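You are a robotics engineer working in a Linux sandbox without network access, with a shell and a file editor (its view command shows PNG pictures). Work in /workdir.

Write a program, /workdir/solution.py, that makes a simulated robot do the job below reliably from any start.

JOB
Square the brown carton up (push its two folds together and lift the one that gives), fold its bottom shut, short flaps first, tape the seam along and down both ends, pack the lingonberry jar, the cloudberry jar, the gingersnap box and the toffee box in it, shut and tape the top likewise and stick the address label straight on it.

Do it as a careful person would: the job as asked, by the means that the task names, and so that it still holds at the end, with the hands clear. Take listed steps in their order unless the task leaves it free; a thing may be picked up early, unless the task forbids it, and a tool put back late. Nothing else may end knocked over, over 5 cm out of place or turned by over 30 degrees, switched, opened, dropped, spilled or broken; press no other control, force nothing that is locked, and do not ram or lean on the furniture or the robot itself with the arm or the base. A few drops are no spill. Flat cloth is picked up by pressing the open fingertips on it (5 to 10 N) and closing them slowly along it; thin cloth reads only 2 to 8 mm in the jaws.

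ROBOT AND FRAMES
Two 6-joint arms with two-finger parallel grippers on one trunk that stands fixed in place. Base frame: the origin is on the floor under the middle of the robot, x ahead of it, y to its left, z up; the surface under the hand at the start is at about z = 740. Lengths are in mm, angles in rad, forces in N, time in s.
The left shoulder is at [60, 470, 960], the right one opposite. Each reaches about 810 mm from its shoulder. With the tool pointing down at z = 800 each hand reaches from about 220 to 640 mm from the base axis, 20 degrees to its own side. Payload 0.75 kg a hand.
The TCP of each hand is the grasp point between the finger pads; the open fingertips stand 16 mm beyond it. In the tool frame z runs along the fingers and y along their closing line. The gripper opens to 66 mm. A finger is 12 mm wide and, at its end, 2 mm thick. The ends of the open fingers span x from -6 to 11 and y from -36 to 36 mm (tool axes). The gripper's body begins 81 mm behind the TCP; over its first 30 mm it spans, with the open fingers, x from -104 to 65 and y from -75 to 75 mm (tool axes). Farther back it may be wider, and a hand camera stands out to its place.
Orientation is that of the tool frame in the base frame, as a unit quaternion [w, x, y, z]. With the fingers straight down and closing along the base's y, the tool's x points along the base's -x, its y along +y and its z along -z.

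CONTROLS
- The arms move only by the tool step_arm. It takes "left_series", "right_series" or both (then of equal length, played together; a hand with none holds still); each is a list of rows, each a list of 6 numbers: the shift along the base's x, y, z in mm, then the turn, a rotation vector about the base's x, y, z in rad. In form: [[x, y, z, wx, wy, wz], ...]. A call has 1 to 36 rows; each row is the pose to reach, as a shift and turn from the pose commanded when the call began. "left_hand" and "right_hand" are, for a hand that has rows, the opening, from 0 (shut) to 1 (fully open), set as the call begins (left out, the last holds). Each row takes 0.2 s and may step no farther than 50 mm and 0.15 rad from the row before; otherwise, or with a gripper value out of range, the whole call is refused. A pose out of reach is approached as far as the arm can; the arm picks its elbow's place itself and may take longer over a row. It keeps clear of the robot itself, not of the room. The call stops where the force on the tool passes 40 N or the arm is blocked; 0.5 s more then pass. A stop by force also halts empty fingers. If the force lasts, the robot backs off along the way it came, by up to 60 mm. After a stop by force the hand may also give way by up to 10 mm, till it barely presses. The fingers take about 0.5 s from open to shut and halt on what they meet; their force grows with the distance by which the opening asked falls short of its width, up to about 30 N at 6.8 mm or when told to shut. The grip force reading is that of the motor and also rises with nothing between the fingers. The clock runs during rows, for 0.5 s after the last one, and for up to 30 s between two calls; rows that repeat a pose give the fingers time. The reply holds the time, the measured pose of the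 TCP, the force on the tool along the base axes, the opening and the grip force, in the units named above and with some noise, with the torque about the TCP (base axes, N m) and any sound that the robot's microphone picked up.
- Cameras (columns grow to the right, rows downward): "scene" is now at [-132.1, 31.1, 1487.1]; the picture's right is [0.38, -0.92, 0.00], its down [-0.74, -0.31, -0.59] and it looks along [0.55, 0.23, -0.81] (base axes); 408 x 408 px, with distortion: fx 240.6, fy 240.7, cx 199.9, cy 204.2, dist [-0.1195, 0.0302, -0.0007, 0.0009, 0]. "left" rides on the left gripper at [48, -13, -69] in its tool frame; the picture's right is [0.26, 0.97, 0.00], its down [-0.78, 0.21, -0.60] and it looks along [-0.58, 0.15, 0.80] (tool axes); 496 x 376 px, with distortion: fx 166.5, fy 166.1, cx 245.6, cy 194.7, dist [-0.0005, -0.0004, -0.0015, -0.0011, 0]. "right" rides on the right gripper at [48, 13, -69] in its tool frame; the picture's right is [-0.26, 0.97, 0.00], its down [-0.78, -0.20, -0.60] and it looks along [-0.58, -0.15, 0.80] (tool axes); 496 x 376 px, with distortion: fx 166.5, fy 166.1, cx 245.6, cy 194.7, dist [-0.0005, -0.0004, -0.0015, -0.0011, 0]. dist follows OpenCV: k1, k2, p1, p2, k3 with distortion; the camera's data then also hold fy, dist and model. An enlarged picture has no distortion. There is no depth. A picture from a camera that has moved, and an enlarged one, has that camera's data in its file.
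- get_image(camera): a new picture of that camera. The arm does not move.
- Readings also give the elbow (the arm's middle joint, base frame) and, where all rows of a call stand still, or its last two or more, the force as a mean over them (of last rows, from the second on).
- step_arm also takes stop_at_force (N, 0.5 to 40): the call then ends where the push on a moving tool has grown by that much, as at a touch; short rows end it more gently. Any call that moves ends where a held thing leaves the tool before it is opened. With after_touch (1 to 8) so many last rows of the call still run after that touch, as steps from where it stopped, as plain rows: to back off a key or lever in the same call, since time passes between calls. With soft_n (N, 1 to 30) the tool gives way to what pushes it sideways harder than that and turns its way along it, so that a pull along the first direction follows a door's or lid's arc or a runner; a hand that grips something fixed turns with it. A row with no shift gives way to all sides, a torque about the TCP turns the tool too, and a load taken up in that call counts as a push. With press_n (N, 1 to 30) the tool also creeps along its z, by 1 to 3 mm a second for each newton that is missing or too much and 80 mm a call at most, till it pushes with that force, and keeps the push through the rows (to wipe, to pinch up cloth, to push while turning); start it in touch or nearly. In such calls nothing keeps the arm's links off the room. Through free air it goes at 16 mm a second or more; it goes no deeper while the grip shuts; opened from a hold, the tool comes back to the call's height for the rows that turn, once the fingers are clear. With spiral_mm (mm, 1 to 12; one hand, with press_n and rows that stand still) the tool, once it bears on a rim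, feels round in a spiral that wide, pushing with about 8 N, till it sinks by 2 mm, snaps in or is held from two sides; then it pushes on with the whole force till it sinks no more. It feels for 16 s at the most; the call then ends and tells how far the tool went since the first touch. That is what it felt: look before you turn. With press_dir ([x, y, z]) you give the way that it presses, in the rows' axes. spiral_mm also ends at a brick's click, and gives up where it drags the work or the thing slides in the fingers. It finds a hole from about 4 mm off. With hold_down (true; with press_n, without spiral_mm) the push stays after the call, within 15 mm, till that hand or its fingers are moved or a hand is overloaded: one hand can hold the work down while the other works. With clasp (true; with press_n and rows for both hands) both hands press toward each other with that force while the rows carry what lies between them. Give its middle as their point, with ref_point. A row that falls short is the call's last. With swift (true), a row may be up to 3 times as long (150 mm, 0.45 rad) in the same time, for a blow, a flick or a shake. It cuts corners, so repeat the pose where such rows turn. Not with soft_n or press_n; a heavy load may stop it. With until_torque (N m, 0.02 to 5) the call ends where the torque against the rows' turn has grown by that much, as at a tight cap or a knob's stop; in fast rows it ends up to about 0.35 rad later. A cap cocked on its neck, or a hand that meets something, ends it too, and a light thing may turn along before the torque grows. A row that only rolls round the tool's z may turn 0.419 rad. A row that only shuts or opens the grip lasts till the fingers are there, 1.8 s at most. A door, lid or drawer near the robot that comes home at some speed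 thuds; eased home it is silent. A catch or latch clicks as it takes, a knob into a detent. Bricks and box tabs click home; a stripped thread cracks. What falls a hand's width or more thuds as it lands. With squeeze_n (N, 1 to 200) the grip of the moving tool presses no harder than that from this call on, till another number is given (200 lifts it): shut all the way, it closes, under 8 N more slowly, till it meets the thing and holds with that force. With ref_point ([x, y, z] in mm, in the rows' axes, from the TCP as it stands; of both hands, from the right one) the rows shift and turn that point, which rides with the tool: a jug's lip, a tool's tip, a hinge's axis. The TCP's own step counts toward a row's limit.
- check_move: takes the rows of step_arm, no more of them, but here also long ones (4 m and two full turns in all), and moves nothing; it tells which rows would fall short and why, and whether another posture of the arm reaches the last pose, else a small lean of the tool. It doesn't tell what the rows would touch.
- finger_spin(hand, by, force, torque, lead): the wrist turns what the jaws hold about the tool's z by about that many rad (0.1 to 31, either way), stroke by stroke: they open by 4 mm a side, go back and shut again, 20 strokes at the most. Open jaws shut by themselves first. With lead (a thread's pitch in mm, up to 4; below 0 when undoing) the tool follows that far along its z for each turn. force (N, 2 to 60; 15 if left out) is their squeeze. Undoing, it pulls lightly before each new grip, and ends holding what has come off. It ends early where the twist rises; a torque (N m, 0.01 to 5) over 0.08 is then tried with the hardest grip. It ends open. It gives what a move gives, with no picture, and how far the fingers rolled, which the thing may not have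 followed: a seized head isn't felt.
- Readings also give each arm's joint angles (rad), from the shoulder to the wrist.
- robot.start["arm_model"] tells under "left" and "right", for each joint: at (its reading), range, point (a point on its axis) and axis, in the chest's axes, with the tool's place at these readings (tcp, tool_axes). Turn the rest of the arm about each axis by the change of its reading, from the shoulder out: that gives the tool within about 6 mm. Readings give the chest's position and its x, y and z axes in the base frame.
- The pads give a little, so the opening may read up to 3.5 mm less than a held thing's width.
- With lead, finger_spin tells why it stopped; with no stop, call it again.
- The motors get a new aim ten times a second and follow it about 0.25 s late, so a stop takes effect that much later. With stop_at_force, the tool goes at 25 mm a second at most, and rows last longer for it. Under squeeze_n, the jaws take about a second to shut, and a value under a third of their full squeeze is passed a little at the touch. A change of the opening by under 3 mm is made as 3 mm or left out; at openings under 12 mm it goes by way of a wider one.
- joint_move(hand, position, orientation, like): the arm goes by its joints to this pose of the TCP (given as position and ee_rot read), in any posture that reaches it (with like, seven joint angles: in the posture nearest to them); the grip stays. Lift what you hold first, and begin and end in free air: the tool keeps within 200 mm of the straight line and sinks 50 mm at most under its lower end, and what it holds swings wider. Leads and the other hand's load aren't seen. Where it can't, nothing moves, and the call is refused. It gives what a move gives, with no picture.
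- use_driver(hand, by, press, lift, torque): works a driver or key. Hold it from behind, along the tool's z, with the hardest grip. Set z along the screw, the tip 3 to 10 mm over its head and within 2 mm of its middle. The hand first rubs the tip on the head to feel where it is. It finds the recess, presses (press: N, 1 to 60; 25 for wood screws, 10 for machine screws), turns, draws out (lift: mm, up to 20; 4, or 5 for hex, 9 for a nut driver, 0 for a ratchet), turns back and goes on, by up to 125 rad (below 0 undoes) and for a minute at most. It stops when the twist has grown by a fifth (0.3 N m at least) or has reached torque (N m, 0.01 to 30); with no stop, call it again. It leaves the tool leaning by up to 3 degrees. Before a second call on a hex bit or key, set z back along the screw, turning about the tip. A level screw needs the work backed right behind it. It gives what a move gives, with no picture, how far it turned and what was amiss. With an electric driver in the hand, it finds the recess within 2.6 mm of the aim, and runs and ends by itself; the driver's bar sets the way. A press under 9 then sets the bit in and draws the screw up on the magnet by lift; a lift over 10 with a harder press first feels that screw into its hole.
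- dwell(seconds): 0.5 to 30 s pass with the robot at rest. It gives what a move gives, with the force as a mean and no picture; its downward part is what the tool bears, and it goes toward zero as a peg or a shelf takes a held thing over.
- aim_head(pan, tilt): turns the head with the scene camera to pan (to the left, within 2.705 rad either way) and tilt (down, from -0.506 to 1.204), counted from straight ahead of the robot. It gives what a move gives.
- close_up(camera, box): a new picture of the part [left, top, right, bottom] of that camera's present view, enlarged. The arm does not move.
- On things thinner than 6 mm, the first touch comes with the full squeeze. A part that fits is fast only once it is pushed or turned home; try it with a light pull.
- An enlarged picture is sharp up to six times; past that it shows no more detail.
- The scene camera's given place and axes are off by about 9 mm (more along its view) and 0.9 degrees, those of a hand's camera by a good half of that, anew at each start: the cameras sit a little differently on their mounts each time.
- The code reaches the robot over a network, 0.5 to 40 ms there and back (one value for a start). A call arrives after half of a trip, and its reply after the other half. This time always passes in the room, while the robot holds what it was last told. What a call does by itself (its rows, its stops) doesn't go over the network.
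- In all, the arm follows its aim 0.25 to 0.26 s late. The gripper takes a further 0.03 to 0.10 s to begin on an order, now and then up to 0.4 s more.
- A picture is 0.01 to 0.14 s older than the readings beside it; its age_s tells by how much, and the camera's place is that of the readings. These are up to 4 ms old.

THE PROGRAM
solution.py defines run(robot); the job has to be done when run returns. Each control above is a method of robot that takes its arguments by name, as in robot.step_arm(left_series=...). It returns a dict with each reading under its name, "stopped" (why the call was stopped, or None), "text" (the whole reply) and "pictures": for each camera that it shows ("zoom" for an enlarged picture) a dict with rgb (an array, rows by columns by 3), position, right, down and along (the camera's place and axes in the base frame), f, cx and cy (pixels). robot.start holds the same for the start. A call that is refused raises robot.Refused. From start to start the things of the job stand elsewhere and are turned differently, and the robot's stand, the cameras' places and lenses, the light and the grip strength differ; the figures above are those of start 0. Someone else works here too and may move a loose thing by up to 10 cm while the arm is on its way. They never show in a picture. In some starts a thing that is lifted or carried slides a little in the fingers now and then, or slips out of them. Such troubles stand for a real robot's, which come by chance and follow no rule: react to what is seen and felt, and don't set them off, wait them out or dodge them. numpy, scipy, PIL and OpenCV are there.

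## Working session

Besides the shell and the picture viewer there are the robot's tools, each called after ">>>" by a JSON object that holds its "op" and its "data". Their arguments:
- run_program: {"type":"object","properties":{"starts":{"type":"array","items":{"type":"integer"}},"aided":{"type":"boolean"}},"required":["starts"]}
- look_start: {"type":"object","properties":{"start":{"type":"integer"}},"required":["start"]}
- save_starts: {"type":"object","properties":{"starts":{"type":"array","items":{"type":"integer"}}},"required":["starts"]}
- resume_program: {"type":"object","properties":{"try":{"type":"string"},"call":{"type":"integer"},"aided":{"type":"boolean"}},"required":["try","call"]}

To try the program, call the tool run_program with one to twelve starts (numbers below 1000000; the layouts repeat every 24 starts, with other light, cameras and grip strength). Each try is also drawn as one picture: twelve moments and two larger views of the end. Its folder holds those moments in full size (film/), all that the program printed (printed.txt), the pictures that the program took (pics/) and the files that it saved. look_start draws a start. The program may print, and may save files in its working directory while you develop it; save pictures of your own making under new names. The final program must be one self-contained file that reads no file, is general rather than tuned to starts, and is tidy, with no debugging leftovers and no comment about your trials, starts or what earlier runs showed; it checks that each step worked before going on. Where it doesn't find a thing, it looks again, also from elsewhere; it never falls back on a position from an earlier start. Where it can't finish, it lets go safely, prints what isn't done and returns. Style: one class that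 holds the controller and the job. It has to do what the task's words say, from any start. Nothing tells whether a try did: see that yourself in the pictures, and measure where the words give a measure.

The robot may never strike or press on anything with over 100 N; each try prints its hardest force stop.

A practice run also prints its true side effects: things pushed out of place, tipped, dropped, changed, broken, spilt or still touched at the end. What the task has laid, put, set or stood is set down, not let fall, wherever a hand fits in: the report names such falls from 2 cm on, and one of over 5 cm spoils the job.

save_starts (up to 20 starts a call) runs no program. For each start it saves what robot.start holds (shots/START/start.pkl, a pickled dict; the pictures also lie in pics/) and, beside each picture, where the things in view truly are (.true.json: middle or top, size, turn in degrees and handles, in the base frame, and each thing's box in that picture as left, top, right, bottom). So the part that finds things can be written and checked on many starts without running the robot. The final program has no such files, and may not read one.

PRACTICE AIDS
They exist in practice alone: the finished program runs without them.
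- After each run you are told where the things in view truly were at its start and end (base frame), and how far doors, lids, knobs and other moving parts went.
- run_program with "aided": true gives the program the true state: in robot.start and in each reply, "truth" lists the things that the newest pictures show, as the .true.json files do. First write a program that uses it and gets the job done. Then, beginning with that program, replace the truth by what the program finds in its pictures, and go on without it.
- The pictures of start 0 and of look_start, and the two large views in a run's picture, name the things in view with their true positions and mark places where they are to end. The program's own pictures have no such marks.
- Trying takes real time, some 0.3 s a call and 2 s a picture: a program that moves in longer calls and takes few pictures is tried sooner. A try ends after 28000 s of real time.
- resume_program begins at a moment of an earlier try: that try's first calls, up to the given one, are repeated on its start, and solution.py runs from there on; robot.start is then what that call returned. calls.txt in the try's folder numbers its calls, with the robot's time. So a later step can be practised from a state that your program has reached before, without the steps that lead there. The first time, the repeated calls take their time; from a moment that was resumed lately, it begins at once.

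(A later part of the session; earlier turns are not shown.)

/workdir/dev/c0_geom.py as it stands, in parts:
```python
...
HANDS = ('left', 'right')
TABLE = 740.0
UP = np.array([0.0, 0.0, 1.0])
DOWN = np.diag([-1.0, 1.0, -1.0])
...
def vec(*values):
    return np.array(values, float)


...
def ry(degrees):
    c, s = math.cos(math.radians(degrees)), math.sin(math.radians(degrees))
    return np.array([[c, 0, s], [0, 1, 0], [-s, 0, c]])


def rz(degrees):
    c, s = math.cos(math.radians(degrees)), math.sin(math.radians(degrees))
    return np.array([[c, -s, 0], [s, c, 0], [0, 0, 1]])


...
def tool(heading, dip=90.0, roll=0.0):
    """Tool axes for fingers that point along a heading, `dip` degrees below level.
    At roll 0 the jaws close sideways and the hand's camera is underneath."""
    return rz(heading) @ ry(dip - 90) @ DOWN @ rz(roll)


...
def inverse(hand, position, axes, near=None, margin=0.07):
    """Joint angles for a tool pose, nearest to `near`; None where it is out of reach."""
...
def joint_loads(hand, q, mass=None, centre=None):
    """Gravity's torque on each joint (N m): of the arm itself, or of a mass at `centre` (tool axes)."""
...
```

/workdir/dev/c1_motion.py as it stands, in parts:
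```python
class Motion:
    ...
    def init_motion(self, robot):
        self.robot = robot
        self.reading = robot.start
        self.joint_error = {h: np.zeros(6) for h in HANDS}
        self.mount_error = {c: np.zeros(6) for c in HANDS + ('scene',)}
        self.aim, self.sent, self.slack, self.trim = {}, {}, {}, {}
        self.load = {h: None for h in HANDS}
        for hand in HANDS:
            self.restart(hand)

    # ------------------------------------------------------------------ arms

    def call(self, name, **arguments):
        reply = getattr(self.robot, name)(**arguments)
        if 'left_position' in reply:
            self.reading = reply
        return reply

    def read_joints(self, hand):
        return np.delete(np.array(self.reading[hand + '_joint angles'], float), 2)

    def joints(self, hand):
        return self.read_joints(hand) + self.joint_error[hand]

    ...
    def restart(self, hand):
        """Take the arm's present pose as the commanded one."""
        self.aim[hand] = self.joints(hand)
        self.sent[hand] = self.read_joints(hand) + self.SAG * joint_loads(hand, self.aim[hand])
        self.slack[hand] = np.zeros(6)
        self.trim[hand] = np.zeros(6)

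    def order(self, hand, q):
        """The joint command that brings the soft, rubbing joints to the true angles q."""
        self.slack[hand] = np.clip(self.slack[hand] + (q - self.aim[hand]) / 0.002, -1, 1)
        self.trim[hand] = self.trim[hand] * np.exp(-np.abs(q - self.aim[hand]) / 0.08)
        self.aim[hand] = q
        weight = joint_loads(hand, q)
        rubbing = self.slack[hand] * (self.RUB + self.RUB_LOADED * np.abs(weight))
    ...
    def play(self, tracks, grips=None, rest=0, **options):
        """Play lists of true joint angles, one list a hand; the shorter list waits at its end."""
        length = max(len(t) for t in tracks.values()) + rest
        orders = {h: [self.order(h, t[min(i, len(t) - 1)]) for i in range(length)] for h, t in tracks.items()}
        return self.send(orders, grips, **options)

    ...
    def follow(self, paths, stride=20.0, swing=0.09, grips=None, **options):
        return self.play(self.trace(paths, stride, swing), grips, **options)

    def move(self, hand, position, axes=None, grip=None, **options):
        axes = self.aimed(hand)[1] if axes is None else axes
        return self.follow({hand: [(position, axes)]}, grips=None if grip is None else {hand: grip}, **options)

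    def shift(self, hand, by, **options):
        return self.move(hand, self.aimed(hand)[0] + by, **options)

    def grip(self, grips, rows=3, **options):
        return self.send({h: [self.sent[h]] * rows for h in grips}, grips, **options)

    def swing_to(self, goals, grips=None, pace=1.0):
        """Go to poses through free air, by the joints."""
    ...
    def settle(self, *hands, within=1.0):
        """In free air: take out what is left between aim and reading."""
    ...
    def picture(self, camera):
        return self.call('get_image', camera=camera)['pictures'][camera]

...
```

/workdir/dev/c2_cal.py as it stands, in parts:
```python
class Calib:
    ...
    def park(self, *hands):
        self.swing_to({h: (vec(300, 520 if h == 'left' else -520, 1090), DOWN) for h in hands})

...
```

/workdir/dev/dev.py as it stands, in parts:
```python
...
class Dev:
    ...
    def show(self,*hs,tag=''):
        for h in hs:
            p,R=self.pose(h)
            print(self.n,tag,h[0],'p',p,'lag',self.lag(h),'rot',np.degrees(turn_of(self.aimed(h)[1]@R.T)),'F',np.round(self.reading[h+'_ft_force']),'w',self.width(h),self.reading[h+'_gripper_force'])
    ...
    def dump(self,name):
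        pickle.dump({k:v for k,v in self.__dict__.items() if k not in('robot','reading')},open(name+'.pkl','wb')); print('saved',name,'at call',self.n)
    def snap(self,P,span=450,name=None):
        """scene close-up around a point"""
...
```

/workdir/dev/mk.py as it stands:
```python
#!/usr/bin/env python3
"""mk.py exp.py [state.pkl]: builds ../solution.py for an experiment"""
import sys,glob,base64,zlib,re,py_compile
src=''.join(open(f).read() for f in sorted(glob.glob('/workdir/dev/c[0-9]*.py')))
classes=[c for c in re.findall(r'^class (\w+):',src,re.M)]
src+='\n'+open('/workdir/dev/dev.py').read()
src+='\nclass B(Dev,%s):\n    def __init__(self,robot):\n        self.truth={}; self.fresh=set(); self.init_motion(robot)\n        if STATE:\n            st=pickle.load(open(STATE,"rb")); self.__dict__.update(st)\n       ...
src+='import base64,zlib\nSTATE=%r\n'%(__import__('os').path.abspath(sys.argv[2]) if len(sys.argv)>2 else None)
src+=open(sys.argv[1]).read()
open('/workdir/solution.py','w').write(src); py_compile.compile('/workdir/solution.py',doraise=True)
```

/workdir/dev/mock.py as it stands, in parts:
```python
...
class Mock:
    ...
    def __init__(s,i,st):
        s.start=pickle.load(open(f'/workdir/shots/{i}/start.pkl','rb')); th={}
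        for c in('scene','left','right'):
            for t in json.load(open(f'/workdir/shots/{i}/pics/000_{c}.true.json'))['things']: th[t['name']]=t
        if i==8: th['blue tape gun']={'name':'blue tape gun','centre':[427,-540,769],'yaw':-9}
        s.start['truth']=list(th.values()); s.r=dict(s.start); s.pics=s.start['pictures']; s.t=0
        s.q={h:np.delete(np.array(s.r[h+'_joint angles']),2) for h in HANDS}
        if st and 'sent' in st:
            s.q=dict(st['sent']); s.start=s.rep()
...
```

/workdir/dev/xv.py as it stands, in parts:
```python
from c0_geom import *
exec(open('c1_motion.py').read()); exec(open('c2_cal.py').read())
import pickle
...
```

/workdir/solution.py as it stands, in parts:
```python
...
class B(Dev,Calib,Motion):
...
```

View /workdir/start0/pics/000_scene.png

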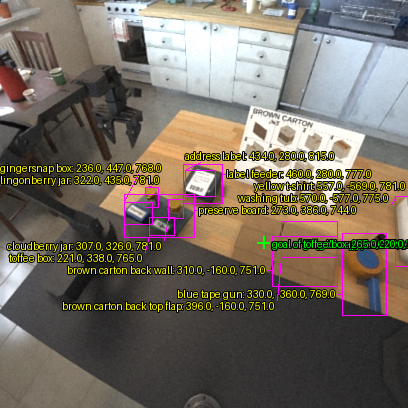

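```bash
cd /workdir/dev; python3 mont.py 12 4 408 's[0-9]*.png'; cat ../shots/8/pics/000_scene.true.json | python3 -c "
import json,sys
d=json.load(sys.stdin)
print({k:v for k,v in d.items() if k!='things'})
for t in d['things']: print(t)
"; ls ../pics
```

```text
(1632, 816) 7
{'time_s': 0.0}
{'name': 'brown carton', 'centre': [442.0, -133.0, 742.0], 'size': [200.0, 101.0, 4.0], 'yaw': -89.0, 'tilt': 0, 'foot_top_z': [740.0, 743.0]}
{'name': 'lingonberry jar', 'centre': [321.0, 153.0, 781.0], 'size': [52.0, 52.0, 66.0], 'yaw': 87.0, 'tilt': 0, 'foot_top_z': [748.0, 814.0], 'box': [166, 207, 180, 226]}
{'name': 'brown carton inside', 'top': [398.0, -134.0, 813.0], 'size': [188.0, 128.0], 'yaw': -89.0}
{'name': 'cloudberry jar', 'centre': [327.0, 263.0, 781.0], 'size': [52.0, 52.0, 66.0], 'yaw': 87.0, 'tilt': 0, 'foot_top_z': [748.0, 814.0], 'box': [138, 203, 153, 222]}
{'name': 'gingersnap box', 'centre': [408.0, 148.0, 768.0], 'size': [85.0, 50.0, 40.0], 'yaw': 87.0, 'tilt': 0, 'foot_top_z': [748.0, 788.0], 'box': [166, 191, 190, 210]}
{'name': 'toffee box', 'centre': [414.0, 258.0, 765.0], 'size': [70.0, 45.0, 35.0], 'yaw': 87.0, 'tilt': 0, 'foot_top_z': [748.0, 783.0], 'box': [141, 190, 162, 205]}
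{'name': 'address label', 'centre': [518.0, 76.0, 815.0], 'size': [76.0, 114.0, 0.0], 'yaw': -84.0, 'tilt': 0, 'foot_top_z': [814.0, 816.0], 'box': [189, 164, 208, 185]}
{'name': 'preserve board', 'centre': [366.0, 206.0, 744.0], 'size': [220.0, 170.0, 8.0], 'yaw': 87.0, 'tilt': 0, 'foot_top_z': [740.0, 748.0], 'box': [130, 191, 193, 234]}
{'name': 'label feeder', 'centre': [544.0, 79.0, 777.0], 'size': [120.0, 118.0, 75.0], 'yaw': -84.0, 'tilt': 0, 'foot_top_z': [740.0, 815.0], 'box': [184, 160, 213, 190]}
{'name': 'brown carton left bottom flap', 'centre': [360.0, -105.0, 748.0], 'handles': [[333.0, -127.0, 749.0]], 'moves': 'turns', 'axis': [0.02, -1.0, 0.03], 'pivot': [395.0, -104.0, 748.0], 'now': 0.0, 'shut_open': [90.0, 0.0], 'box': [223, 210, 258, 227]}
{'name': 'brown carton front bottom flap', 'centre': [356.0, -135.0, 742.0], 'handles': [[328.0, -103.0, 742.0]], 'moves': 'turns', 'axis': [-0.02, 1.0, 0.0], 'pivot': [392.0, -134.0, 742.0], 'now': 0.0, 'shut_open': [90.0, 0.0], 'box': [223, 213, 273, 230]}
{'name': 'brown carton back bottom flap', 'centre': [359.0, -275.0, 751.0], 'handles': [[332.0, -308.0, 751.0]], 'moves': 'turns', 'axis': [0.02, -1.0, 0.0], 'pivot': [394.0, -274.0, 751.0], 'now': 0.0, 'shut_open': [90.0, 0.0], 'box': [258, 212, 309, 232]}
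{'name': 'brown carton left wall', 'centre': [442.0, -103.0, 748.0], 'moves': 'turns', 'axis': [-1.0, -0.02, 0.0], 'pivot': [443.0, -173.0, 749.0], 'now': 2.0, 'shut_open': [90.0, 0.0], 'box': [222, 192, 257, 212]}
{'name': 'brown carton back wall', 'centre': [445.0, -273.0, 751.0], 'moves': 'turns', 'axis': [-1.0, -0.02, 0.0], 'pivot': [447.0, -373.0, 749.0], 'now': 178.0, 'shut_open': [90.0, 0.0], 'box': [256, 193, 307, 216]}
{'name': 'brown carton left top flap', 'centre': [524.0, -102.0, 748.0], 'handles': [[552.0, -101.0, 748.0]], 'moves': 'turns', 'axis': [-0.02, 1.0, -0.03], 'pivot': [489.0, -102.0, 748.0], 'now': 0.0, 'shut_open': [90.0, 0.0], 'box': [224, 180, 255, 193]}
{'name': 'brown carton front top flap', 'centre': [529.0, -132.0, 742.0], 'handles': [[556.0, -131.0, 742.0]], 'moves': 'turns', 'axis': [0.02, -1.0, 0.0], 'pivot': [493.0, -132.0, 742.0], 'now': 0.0, 'shut_open': [90.0, 0.0]}
m.png
mos.png
```

View /workdir/pics/m.png

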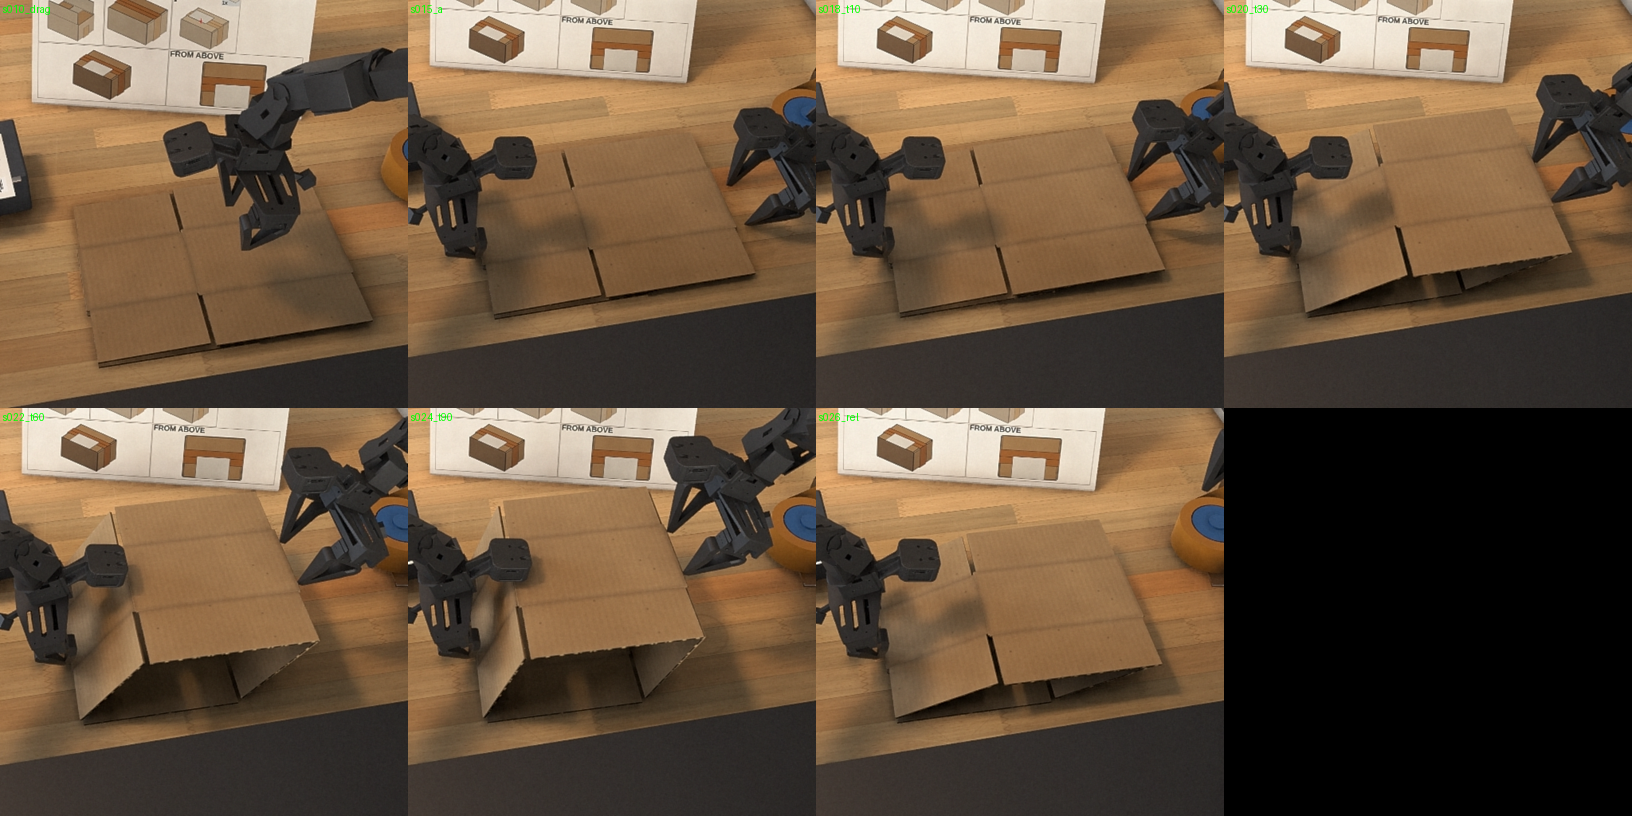

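```bash
cd /workdir/dev; python3 - <<'E'
s=open('c1_motion.py').read()
s=s.replace('''        for hand in HANDS:
            self.restart(hand)

    # ---''','''        for hand in HANDS:
            self.restart(hand)
            self.resync(hand)

    # ---''')
s=s.replace('''        self.sent[hand] = self.read_joints(hand) + self.SAG * joint_loads(hand, self.aim[hand])
        self.slack[hand] = np.zeros(6)
        self.trim[hand] = np.zeros(6)
''','''        self.sent[hand] = self.read_joints(hand)
        self.slack[hand] = np.zeros(6)
        self.trim[hand] = np.zeros(6)

    def resync(self, hand):
        """In free air: reckon the commanded pose anew from the reading."""
        self.aim[hand] = self.joints(hand)
        self.trim[hand] = np.zeros(6)
        self.sent[hand] = self.order(hand, self.aim[hand])
''')
open('c1_motion.py','w').write(s)
s=open('mk.py').read()
s=s.replace('[self.restart(h) for h in HANDS]','[(self.restart(h),self.resync(h)) for h in HANDS]')
open('mk.py','w').write(s)
E
cat > e7.py <<'E'
tcp=lambda tip,R:(tip-14*R[:,2],R)
def run(robot):
    b=B(robot); b.park(*HANDS); b.call('aim_head',pan=-0.5,tilt=0.85)
    b.picture('scene')
    # stiffness
    P=vec(400,20,TABLE); R=tool(-30,80); P=vec(450,380,TABLE)
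    b.swing_to({'left':tcp(P+60*UP,R)},{'left':0}); b.move('left',*tcp(P+6*UP,R)); b.show('left')
    for k in range(7):
        b.shift('left',-2*UP,rest=2); b.show('left')
    b.move('left',*tcp(P+20*UP,R)); b.show('left')
    b.move('left',*tcp(P+3*UP,R)); b.show('left')
    for k in range(2):
        b.play({'left':[b.aim['left']]*5},press_n=5,press_dir=[0,0,-1]); b.show('left',tag='press')
    b.play({'left':[b.aim['left']]*3}); b.show('left',tag='after')
    b.shift('left',30*UP); b.show('left',tag='up'); b.resync('left'); b.shift('left',30*UP); b.show('left',tag='up2')
    b.park('left')
    g=b.truth['blue tape gun']; print(g); G=vec(*g['centre']); Rg=rz(g['yaw']); R=tool(g['yaw'])
    H=G+Rg@vec(-38,-18,-3)
    b.swing_to({'right':(H+120*UP,R)},{'right':45}); b.move('right',H+40*UP); b.settle('right'); b.picture('right'); b.move('right',H); b.show('right')
    b.grip({'right':0},5); b.show('right'); b.snap(G,350,'grip'); print(b.truth['blue tape gun'])
    b.dump('grip')
    b.shift('right',100*UP,stride=10,rest=3); b.show('right'); b.snap(G+100*UP,350,'lift'); print(b.truth['blue tape gun']); print(b.reading['right_wrist_torque'])
    b.picture('right')
    b.call('dwell',seconds=3); print(b.truth['blue tape gun'])
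    b.swing_to({'right':(vec(450,-330,1000),tool(60,0,180))},pace=.6); b.show('right');b.snap(vec(450,-330,950),400,'vert'); print(b.truth['blue tape gun']); b.picture('right')
    b.dump('vert')
E
python3 mk.py e7.py cal8.pkl && python3 mock.py 8; python3 -c "
from c0_geom import *
for hd in (0,30,60,90):
  for r in (180,135,-135):
    print(hd,r,inverse('right',vec(450,-330,1000),tool(hd,0,r)))"
```

```text
mock ok, 47 s
0 180 [ 0.63502674  0.06352363  2.52697759 -2.42852012  1.13565205 -0.34960844]
0 135 [ 0.63502674  0.06352363  2.52697759 -2.42852012  1.13565205 -1.13500661]
0 -135 [ 0.63502674  0.06352363  2.52697759 -2.42852012  1.13565205  0.43578972]
30 180 [0.18245424 0.02638601 2.58172545 2.75051059 1.07102111 0.19508255]
30 135 [ 0.18245424  0.02638601  2.58172545  2.75051059  1.07102111 -0.59031561]
30 -135 [0.18245424 0.02638601 2.58172545 2.75051059 1.07102111 0.98048071]
60 180 [-0.1140038   0.19171621  2.32363571  1.90904177  1.3352149   0.58583272]
60 135 [-0.1140038   0.19171621  2.32363571  1.90904177  1.3352149  -0.19956544]
60 -135 [-0.1140038   0.19171621  2.32363571  1.90904177  1.3352149   1.37123088]
90 180 [-0.15264933  0.42641803  1.91196037  1.46436961  1.68043495  0.79736866]
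90 135 [-0.15264933  0.42641803  1.91196037  1.46436961  1.68043495  0.01197049]
90 -135 [-0.15264933  0.42641803  1.91196037  1.46436961  1.68043495  1.58276682]
```

>>> {"op": "run_program", "data": {"starts": [8], "aided": true}}

```text
start 8: the program ran to its end; ended at 49 s after 36 calls; force stops 1, the hardest at 40 N; side effects: parcel gun is still touched; picture: runs/013_start8/film.png
truly, at the start (base frame, mm): brown carton middle [442.0, -133.0, 742.0], turned -89.0 degrees; lingonberry jar middle [321.0, 153.0, 781.0], turned 87.0 degrees; brown carton inside top [398.0, -134.0, 813.0], turned -89.0 degrees; cloudberry jar middle [327.0, 263.0, 781.0], turned 87.0 degrees; gingersnap box middle [408.0, 148.0, 768.0], turned 87.0 degrees; toffee box middle [414.0, 258.0, 765.0], turned 87.0 degrees; address label middle [518.0, 76.0, 815.0], turned -84.0 degrees; preserve board middle [366.0, 206.0, 744.0], turned 87.0 degrees; label feeder middle [544.0, 79.0, 777.0], turned -84.0 degrees; brown carton left bottom flap middle [360.0, -105.0, 748.0], turned to 0.0 degrees (shut 90.0, open 0.0); brown carton front bottom flap middle [356.0, -135.0, 742.0], turned to 0.0 degrees (shut 90.0, open 0.0); brown carton back bottom flap middle [359.0, -275.0, 751.0], turned to 0.0 degrees (shut 90.0, open 0.0); brown carton left wall middle [442.0, -103.0, 748.0], turned to 2.0 degrees (shut 90.0, open 0.0); brown carton back wall middle [445.0, -273.0, 751.0], turned to 178.0 degrees (shut 90.0, open 0.0); brown carton left top flap middle [524.0, -102.0, 748.0], turned to 0.0 degrees (shut 90.0, open 0.0); brown carton front top flap middle [529.0, -132.0, 742.0], turned to 0.0 degrees (shut 90.0, open 0.0)
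truly, at the end (base frame, mm): brown carton middle [443.0, -133.0, 742.0], turned -89.0 degrees; lingonberry jar middle [321.0, 153.0, 781.0], turned 87.0 degrees; brown carton inside top [398.0, -134.0, 813.0], turned -89.0 degrees; cloudberry jar middle [327.0, 263.0, 781.0], turned 87.0 degrees; gingersnap box middle [408.0, 148.0, 768.0], turned 87.0 degrees; toffee box middle [414.0, 258.0, 765.0], turned 87.0 degrees; address label middle [518.0, 76.0, 815.0], turned -84.0 degrees; blue tape gun middle [456.0, -347.0, 939.0], turned -168.0 degrees; brown carton back wall middle [445.0, -273.0, 751.0], turned to 178.0 degrees (shut 90.0, open 0.0); brown carton right wall middle [445.0, -304.0, 744.0], turned to 2.0 degrees (shut 90.0, open 0.0); brown carton back bottom flap middle [359.0, -275.0, 751.0], turned to 0.0 degrees (shut 90.0, open 0.0); brown carton back top flap middle [531.0, -272.0, 751.0], turned to 0.0 degrees (shut 90.0, open 0.0); brown carton front bottom flap middle [356.0, -135.0, 742.0], turned to 0.0 degrees (shut 90.0, open 0.0); brown carton front top flap middle [529.0, -132.0, 742.0], turned to 0.0 degrees (shut 90.0, open 0.0); brown carton left wall middle [442.0, -103.0, 748.0], turned to 2.0 degrees (shut 90.0, open 0.0); brown carton left bottom flap middle [360.0, -105.0, 748.0], turned to 0.0 degrees (shut 90.0, open 0.0)
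truly, parts that move: brown carton left bottom flap turns from 90 (shut) to 0 (open) degrees: 0 at the start, 0 to 0 on the way, 0 at the end; brown carton front bottom flap turns from 90 (shut) to 0 (open) degrees: 0 at the start, 0 to 0 on the way, 0 at the end; brown carton back bottom flap turns from 90 (shut) to 0 (open) degrees: 0 at the start, 0 to 0 on the way, 0 at the end; brown carton left wall turns from 90 (shut) to 0 (open) degrees: 2 at the start, 2 to 2 on the way, 2 at the end; brown carton back wall turns from 90 (shut) to 0 (open) degrees: 178 at the start, 178 to 178 on the way, 178 at the end; brown carton left top flap turns from 90 (shut) to 0 (open) degrees: 0 at the start, 0 to 0 on the way, 0 at the end; brown carton front top flap turns from 90 (shut) to 0 (open) degrees: 0 at the start, 0 to 0 on the way, 0 at the end; brown carton back top flap turns from 90 (shut) to 0 (open) degrees: 0 at the start, 0 to 0 on the way, 0 at the end

10  l p [447.4 380.5 756.5] lag [ 0.5  0.7 -6.7] rot [ 0.  -0.1 -0.1] F [-9.  4. 30.] w 0.0 25.0
11  l p [447.4 381.3 756.3] lag [ 0.5 -0.1 -8.6] rot [ 0.  -0.1 -0.1] F [-14.   4.  35.] w 0.0 25.3
STOP 12 stopped in row 3 (left hand): the force on the tool passed its limit at 40 N (the readings are from after the stop); the commanded pose is now the measured one
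12  l p [447.4 381.1 757.1] lag [0. 0. 0.] rot [0. 0. 0.] F [0. 1. 0.] w 0.0 0.0
13  l p [450.5 380.2 778.5] lag [-2.6  1.  -4.8] rot [0.5 0.9 0. ] F [-3. -1. -6.] w 0.0 0.1
14  l p [451.9 380.3 763.5] lag [-4.1  0.9 -6.7] rot [0.4 1.1 0.1] F [-5.  1.  5.] w 0.0 0.1
15 press l p [450.7 380.9 757.1] lag [-2.8  0.4 -0.3] rot [0.4 0.7 0.2] F [-14.   4.  18.] w 0.0 0.1
16 press l p [451.  380.7 757.4] lag [-3.1  0.5 -0.6] rot [0.4 0.7 0.1] F [-8.  3.  7.] w 0.0 0.2
17 after l p [451.  380.7 757.4] lag [-3.1  0.5 -0.6] rot [0.4 0.7 0.1] F [-8.  2.  6.] w 0.0 0.0
18 up l p [452.  381.3 786.9] lag [-4.1 -0.1 -0.1] rot [0.3 0.8 0. ] F [-2.  1. -8.] w 0.0 0.1
19 up2 l p [452.9 381.  817.4] lag [-0.9  0.3 -0.4] rot [0.  0.1 0.1] F [-2.  0. -7.] w 0.0 0.1
{'name': 'blue tape gun', 'centre': [427.0, -540.0, 769.0], 'size': [307.0, 125.0, 58.0], 'yaw': -9.0, 'tilt': 0, 'foot_top_z': [740.0, 798.0], 'handles': [[332.0, -543.0, 769.0]]}
26  r p [ 386.2 -552.   763.2] lag [0.4 0.2 2.8] rot [-0.1 -0.7  0. ] F [ 3. -0.  5.] w 45.0 0.1
27  r p [ 385.3 -552.1  762.2] lag [1.4 0.3 3.8] rot [-0.1 -0.8 -0.1] F [ 6. -0.  7.] w 22.0 33.0
{'name': 'blue tape gun', 'centre': [426.0, -543.0, 769.0], 'size': [307.0, 125.0, 58.0], 'yaw': -7.0, 'tilt': 0, 'foot_top_z': [740.0, 798.0], 'handles': [[331.0, -550.0, 769.0]]}
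saved grip at call 29
30  r p [ 384.6 -553.5  855.6] lag [ 2.1  1.7 10.4] rot [-0.1 -1.8  0.2] F [  1.  -1. -13.] w 21.6 33.3
{'name': 'blue tape gun', 'centre': [426.0, -547.0, 834.0], 'size': [307.0, 125.0, 58.0], 'yaw': -10.0, 'tilt': 29, 'foot_top_z': [734.0, 935.0], 'handles': [[342.0, -550.0, 880.0]]}
[-0.17, -0.02, 0.07]
{'name': 'blue tape gun', 'centre': [427.0, -548.0, 835.0], 'size': [307.0, 125.0, 58.0], 'yaw': -10.0, 'tilt': 29, 'foot_top_z': [734.0, 936.0], 'handles': [[343.0, -550.0, 881.0]]}
34  r p [ 452.3 -330.1  990.4] lag [-2.3  0.1  9.6] rot [ 0.1 -1.  -0.2] F [ 4. -0.  0.] w 21.6 33.1
{'name': 'blue tape gun', 'centre': [456.0, -347.0, 939.0], 'size': [307.0, 125.0, 58.0], 'yaw': -167.0, 'tilt': 90, 'foot_top_z': [784.0, 1093.0], 'handles': [[442.0, -338.0, 1032.0]]}
saved vert at call 36
```

```bash
cd /workdir/dev; head -8 ../runs/013_start8/printed.txt; python3 mont.py L 3 500 's[0-9]*.png' 'pics/*right.png'
```

```text
5  l p [446.4 380.7 758.4] lag [1.5 0.6 1.4] rot [-0.2 -0.5 -0.2] F [2. 1. 4.] w 0.0 24.8
6  l p [446.8 380.5 756.7] lag [1.1 0.8 1.1] rot [-0.2 -0.4  0. ] F [ 1.  0. 11.] w 0.0 26.0
7  l p [447.  380.4 756.7] lag [ 0.9  0.8 -0.9] rot [-0.2 -0.3  0. ] F [-2.  1. 15.] w 0.0 25.9
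8  l p [447.4 380.4 756.8] lag [ 0.5  0.8 -3. ] rot [-0.2 -0.2  0.1] F [-3.  2. 18.] w 0.0 25.8
9  l p [447.  380.7 756.4] lag [ 0.9  0.5 -4.7] rot [-0.  -0.2 -0.1] F [-9.  4. 24.] w 0.0 26.2
10  l p [447.4 380.5 756.5] lag [ 0.5  0.7 -6.7] rot [ 0.  -0.1 -0.1] F [-9.  4. 30.] w 0.0 25.0
11  l p [447.4 381.3 756.3] lag [ 0.5 -0.1 -8.6] rot [ 0.  -0.1 -0.1] F [-14.   4.  35.] w 0.0 25.3
STOP 12 stopped in row 3 (left hand): the force on the tool passed its limit at 40 N (the readings are from after the stop); the commanded pose is now the measured one
(1500, 1258) 7
```

View /workdir/pics/m.png

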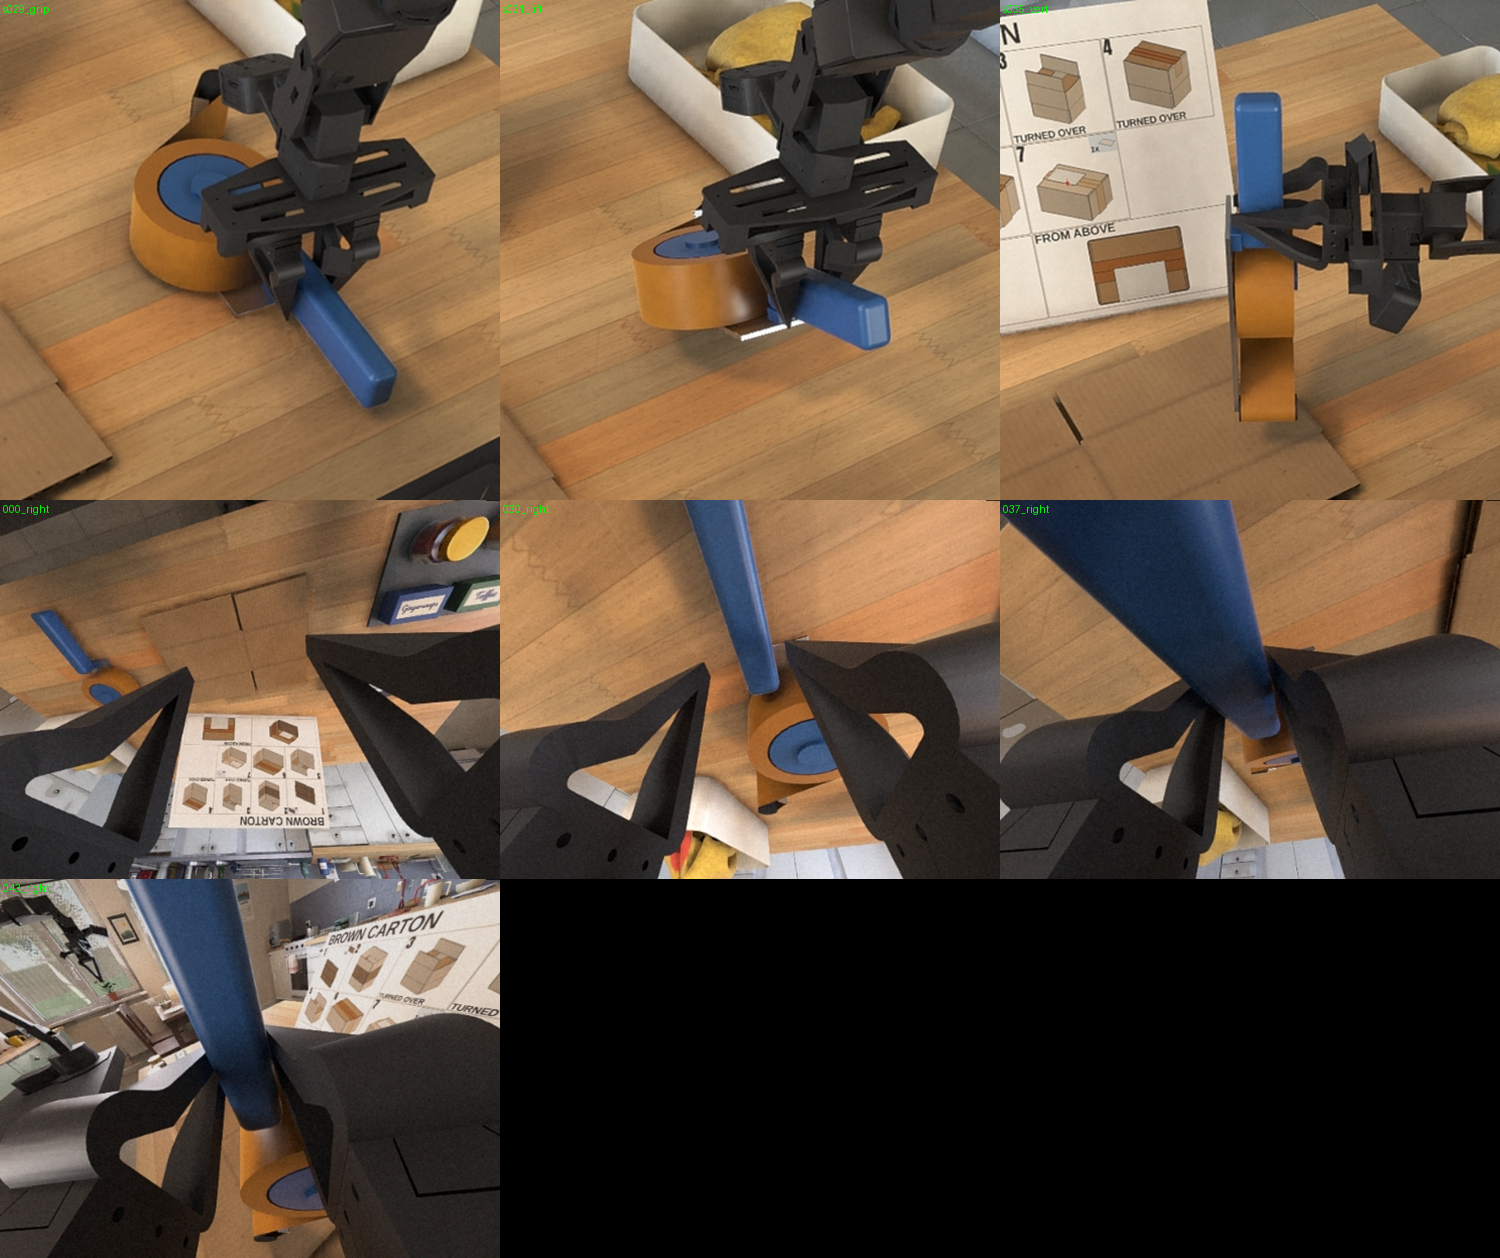

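```bash
cd /workdir/dev; cp ../runs/013_start8/vert.pkl vert13.pkl; cp ../runs/013_start8/grip.pkl grip13.pkl; cat > e8.py <<'E'
tcp=lambda tip,R:(tip-14*R[:,2],R)
def gun(roller,travel,theta,dip=0,pinch=vec(-38,-18,-7)):
    t=rz(travel)[:,0]; c,s=math.cos(math.radians(theta)),math.sin(math.radians(theta))
    x=-c*UP-s*t; y=-c*t+s*UP; G=np.column_stack([x,y,np.cross(x,y)])
    return roller+G@(pinch-vec(141.5,-50.5,0)), G@ry(-dip)@DOWN
def run(robot):
    b=B(robot)
    b.trim['right']=np.zeros(6)
    b.SAG=b.SAG
    tr=110; t=rz(tr)[:,0]; P=vec(520,-580,TABLE+12+10)
    def rep(tag,Q=None):
        b.show('right',tag=tag); b.snap(Q if Q is not None else P,300,tag); g=b.truth['blue tape gun']; print('    gun',g['centre'],g['yaw'],g['tilt'],g['foot_top_z'],g['handles'],[ (k,v) for k,v in b.truth.items() if 'tape' in k and 'gun' not in k])
    b.move('right',*gun(vec(480,-400,840),150,0))
    b.move('right',*gun(P+60*UP,tr,45)); rep('hover',P+80*UP)
    b.move('right',*gun(P+3*UP,tr,45),stride=10); rep('touch',P+30*UP)
    b.play({'right':[b.aim['right']]*5},press_n=5,press_dir=[0,0,-1]); b.show('right')
    b.dump('touch')
    for k in range(3):
        b.shift('right',t*40,stride=8,press_n=5,press_dir=[0,0,-1]); rep('pull%d'%k,P+t*60+40*UP)
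    b.dump('pulled')
    Q=P+t*120
    b.follow({'right':[gun(Q+5*UP,tr,th) for th in (30,15,0,-15,-30)]},stride=10); rep('back30',Q+40*UP)
    b.follow({'right':[gun(Q+vec(0,0,h),tr,th) for th,h in ((-40,15),(-50,30))]},stride=10); rep('back50',Q+40*UP)
    b.follow({'right':[gun(Q+vec(0,0,50)+t*20,tr,-55)]},stride=10); rep('back55',Q+40*UP)
    b.follow({'right':[gun(Q+vec(0,0,90)+t*20,tr,-55)]},stride=10); rep('up',Q+40*UP)
E
python3 mk.py e8.py vert13.pkl && python3 mock.py 8
```

```text
38 hover r p [ 489.8 -478.9  971.6] lag [ 1.2 -1.   0.3] rot [-0.1  0.  -0. ] F [ 0. -1.  1.] w 65.9 0.1
Traceback (most recent call last):
  File "/workdir/dev/mock.py", line 45, in <module>
    with contextlib.redirect_stdout(o): g['run'](m)
                                        ~~~~~~~~^^^
  File "/workdir/solution.py", line 539, in run
    b.move('right',*gun(P+60*UP,tr,45)); rep('hover',P+80*UP)
                                         ~~~^^^^^^^^^^^^^^^^^
  File "/workdir/solution.py", line 537, in rep
    b.show('right',tag=tag); b.snap(Q if Q is not None else P,300,tag); g=b.truth['blue tape gun']; print('    gun',g['centre'],g['yaw'],g['tilt'],g['foot_top_z'],g['handles'],[ (k,v) for k,v in b.truth.items() if 'tape' in k and 'gun' not in k])
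                                                                                                                                         ~^^^^^^^^
KeyError: 'tilt'
```

```bash
cd /workdir/dev; sed -i "s/'yaw':-9}/'yaw':-9,'tilt':0,'foot_top_z':[0,0],'handles':[]}/" mock.py; python3 mock.py 8
```

```text
mock ok, 22 s
```

>>> {"op": "resume_program", "data": {"try": "013_start8", "call": 36, "aided": true}}

```text
start 8: the program ran to its end; ended at 71 s after 20 calls; force stops 2, the hardest at 40 N; side effects: parcel gun is still touched; picture: runs/014_start8/film.png
truly, at the start (base frame, mm): brown carton middle [442.0, -133.0, 742.0], turned -89.0 degrees; lingonberry jar middle [321.0, 153.0, 781.0], turned 87.0 degrees; brown carton inside top [398.0, -134.0, 813.0], turned -89.0 degrees; cloudberry jar middle [327.0, 263.0, 781.0], turned 87.0 degrees; gingersnap box middle [408.0, 148.0, 768.0], turned 87.0 degrees; toffee box middle [414.0, 258.0, 765.0], turned 87.0 degrees; address label middle [518.0, 76.0, 815.0], turned -84.0 degrees; preserve board middle [366.0, 206.0, 744.0], turned 87.0 degrees; label feeder middle [544.0, 79.0, 777.0], turned -84.0 degrees; brown carton left bottom flap middle [360.0, -105.0, 748.0], turned to 0.0 degrees (shut 90.0, open 0.0); brown carton front bottom flap middle [356.0, -135.0, 742.0], turned to 0.0 degrees (shut 90.0, open 0.0); brown carton back bottom flap middle [359.0, -275.0, 751.0], turned to 0.0 degrees (shut 90.0, open 0.0); brown carton left wall middle [442.0, -103.0, 748.0], turned to 2.0 degrees (shut 90.0, open 0.0); brown carton back wall middle [445.0, -273.0, 751.0], turned to 178.0 degrees (shut 90.0, open 0.0); brown carton left top flap middle [524.0, -102.0,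 748.0], turned to 0.0 degrees (shut 90.0, open 0.0); brown carton front top flap middle [529.0, -132.0, 742.0], turned to 0.0 degrees (shut 90.0, open 0.0)
truly, at the end (base frame, mm): brown carton middle [443.0, -133.0, 742.0], turned -89.0 degrees; lingonberry jar middle [321.0, 153.0, 781.0], turned 87.0 degrees; brown carton inside top [398.0, -134.0, 813.0], turned -89.0 degrees; cloudberry jar middle [327.0, 263.0, 781.0], turned 87.0 degrees; gingersnap box middle [408.0, 148.0, 768.0], turned 87.0 degrees; toffee box middle [414.0, 258.0, 765.0], turned 87.0 degrees; address label middle [518.0, 76.0, 815.0], turned -84.0 degrees; blue tape gun middle [505.0, -575.0, 883.0], turned 108.0 degrees; yellow t-shirt middle [657.0, -769.0, 781.0], its own corners (two of the hem, then the upper outer ends) [[661.0, -833.0, 745.0], [661.0, -780.0, 745.0], [760.0, -749.0, 745.0], [581.0, -826.0, 745.0]], the middle of its top edge [668.0, -704.0, 746.0], 18% lying open; washing tub middle [670.0, -777.0, 775.0], turned 0.0 degrees; brown carton right wall middle [445.0, -304.0, 744.0], turned to 2.0 degrees (shut 90.0, open 0.0); brown carton back top flap middle [531.0, -272.0, 751.0], turned to 0.0 degrees (shut 90.0, open 0.0); brown carton back wall middle [445.0, -273.0, 751.0], turned to 178.0 degrees (shut 90.0, open 0.0); brown carton back bottom flap middle [359.0, -275.0, 751.0], turned to 0.0 degrees (shut 90.0, open 0.0); parcel leaflet middle [754.0, -229.0, 873.0], turned -105.0 degrees
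truly, parts that move: brown carton left bottom flap turns from 90 (shut) to 0 (open) degrees: 0 at the start, 0 to 0 on the way, 0 at the end; brown carton front bottom flap turns from 90 (shut) to 0 (open) degrees: 0 at the start, 0 to 0 on the way, 0 at the end; brown carton back bottom flap turns from 90 (shut) to 0 (open) degrees: 0 at the start, 0 to 0 on the way, 0 at the end; brown carton left wall turns from 90 (shut) to 0 (open) degrees: 2 at the start, 2 to 2 on the way, 2 at the end; brown carton back wall turns from 90 (shut) to 0 (open) degrees: 178 at the start, 178 to 178 on the way, 178 at the end; brown carton left top flap turns from 90 (shut) to 0 (open) degrees: 0 at the start, 0 to 0 on the way, 0 at the end; brown carton front top flap turns from 90 (shut) to 0 (open) degrees: 0 at the start, 0 to 0 on the way, 0 at the end; brown carton back top flap turns from 90 (shut) to 0 (open) degrees: 0 at the start, 0 to 0 on the way, 0 at the end
38 hover r p [ 493.5 -479.3  962.4] lag [-2.5 -0.6  9.5] rot [-1.2 -1.6 -0.8] F [ 3. -2.  3.] w 21.6 32.9
    gun [495.0, -530.0, 938.0] -71.0 88 [783.0, 1093.0] [[468.0, -457.0, 994.0]] []
40 touch r p [ 493.8 -477.9  910.7] lag [-2.8 -2.   4.2] rot [ 0.1 -0.1 -0.8] F [-8.  3.  6.] w 21.6 33.0
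    gun [495.0, -529.0, 888.0] -70.0 89 [735.0, 1040.0] [[468.0, -456.0, 941.0]] []
42  r p [ 494.  -477.8  908.8] lag [-3.  -2.1  6.1] rot [ 0.7  0.4 -0.9] F [-6.  2. 10.] w 21.6 33.1
saved touch at call 42
43 pull0 r p [ 481.7 -442.9  907.2] lag [-4.4  0.6  7.7] rot [ 0.9  1.5 -0.7] F [ 5. -3.  5.] w 21.6 33.1
    gun [485.0, -494.0, 886.0] -68.0 90 [735.0, 1036.0] [[456.0, -420.0, 937.0]] []
45 pull1 r p [ 470.2 -406.5  897.2] lag [-6.6  1.8 17.7] rot [ 1.9  3.4 -0.3] F [ 6. -2.  8.] w 22.3 32.4
    gun [473.0, -459.0, 879.0] -69.0 90 [735.0, 1024.0] [[444.0, -381.0, 924.0]] []
47 pull2 r p [ 456.3 -368.6  881.6] lag [-6.3  1.5 33.3] rot [ 2.   3.2 -0.2] F [ 7. -1.  8.] w 24.1 32.8
    gun [461.0, -424.0, 869.0] -70.0 90 [735.0, 1003.0] [[430.0, -341.0, 904.0]] []
saved pulled at call 48
STOP 49 stopped in row 18 (right hand): the force on the tool passed its limit at 40 N (the readings are from after the stop); the commanded pose is now the measured one
49 back30 r p [ 511.7 -505.5  938.2] lag [0. 0. 0.] rot [0. 0. 0.] F [ 8. -6. -2.] w 27.0 33.2
    gun [512.0, -545.0, 902.0] -55.0 98 [734.0, 1070.0] [[484.0, -495.0, 978.0]] []
51 back50 r p [ 536.6 -608.4  883.2] lag [ 3.1 -5.3 -0.7] rot [-0.2 -0.   0. ] F [-8.  7.  4.] w 21.6 32.8
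    gun [510.0, -590.0, 839.0] 108.0 91 [693.0, 986.0] [[529.0, -648.0, 912.0]] []
53 back55 r p [ 531.5 -598.9  885.3] lag [ 3.9 -2.8  3. ] rot [-0.3 -0.4 -0.1] F [ 10.  -7. -15.] w 21.6 32.9
    gun [504.0, -576.0, 844.0] 108.0 90 [705.0, 983.0] [[525.0, -640.0, 911.0]] []
55 up r p [ 532.3 -597.6  924.7] lag [ 3.1 -4.2  3.6] rot [-0.1 -0.6  0.2] F [  8.  -7. -15.] w 21.6 33.4
    gun [505.0, -575.0, 883.0] 108.0 90 [745.0, 1022.0] [[526.0, -638.0, 951.0]] []
```

```bash
cd /workdir/dev; python3 mont.py L 3 500 's[0-9]*.png'
```

```text
(1500, 1500) 9
```

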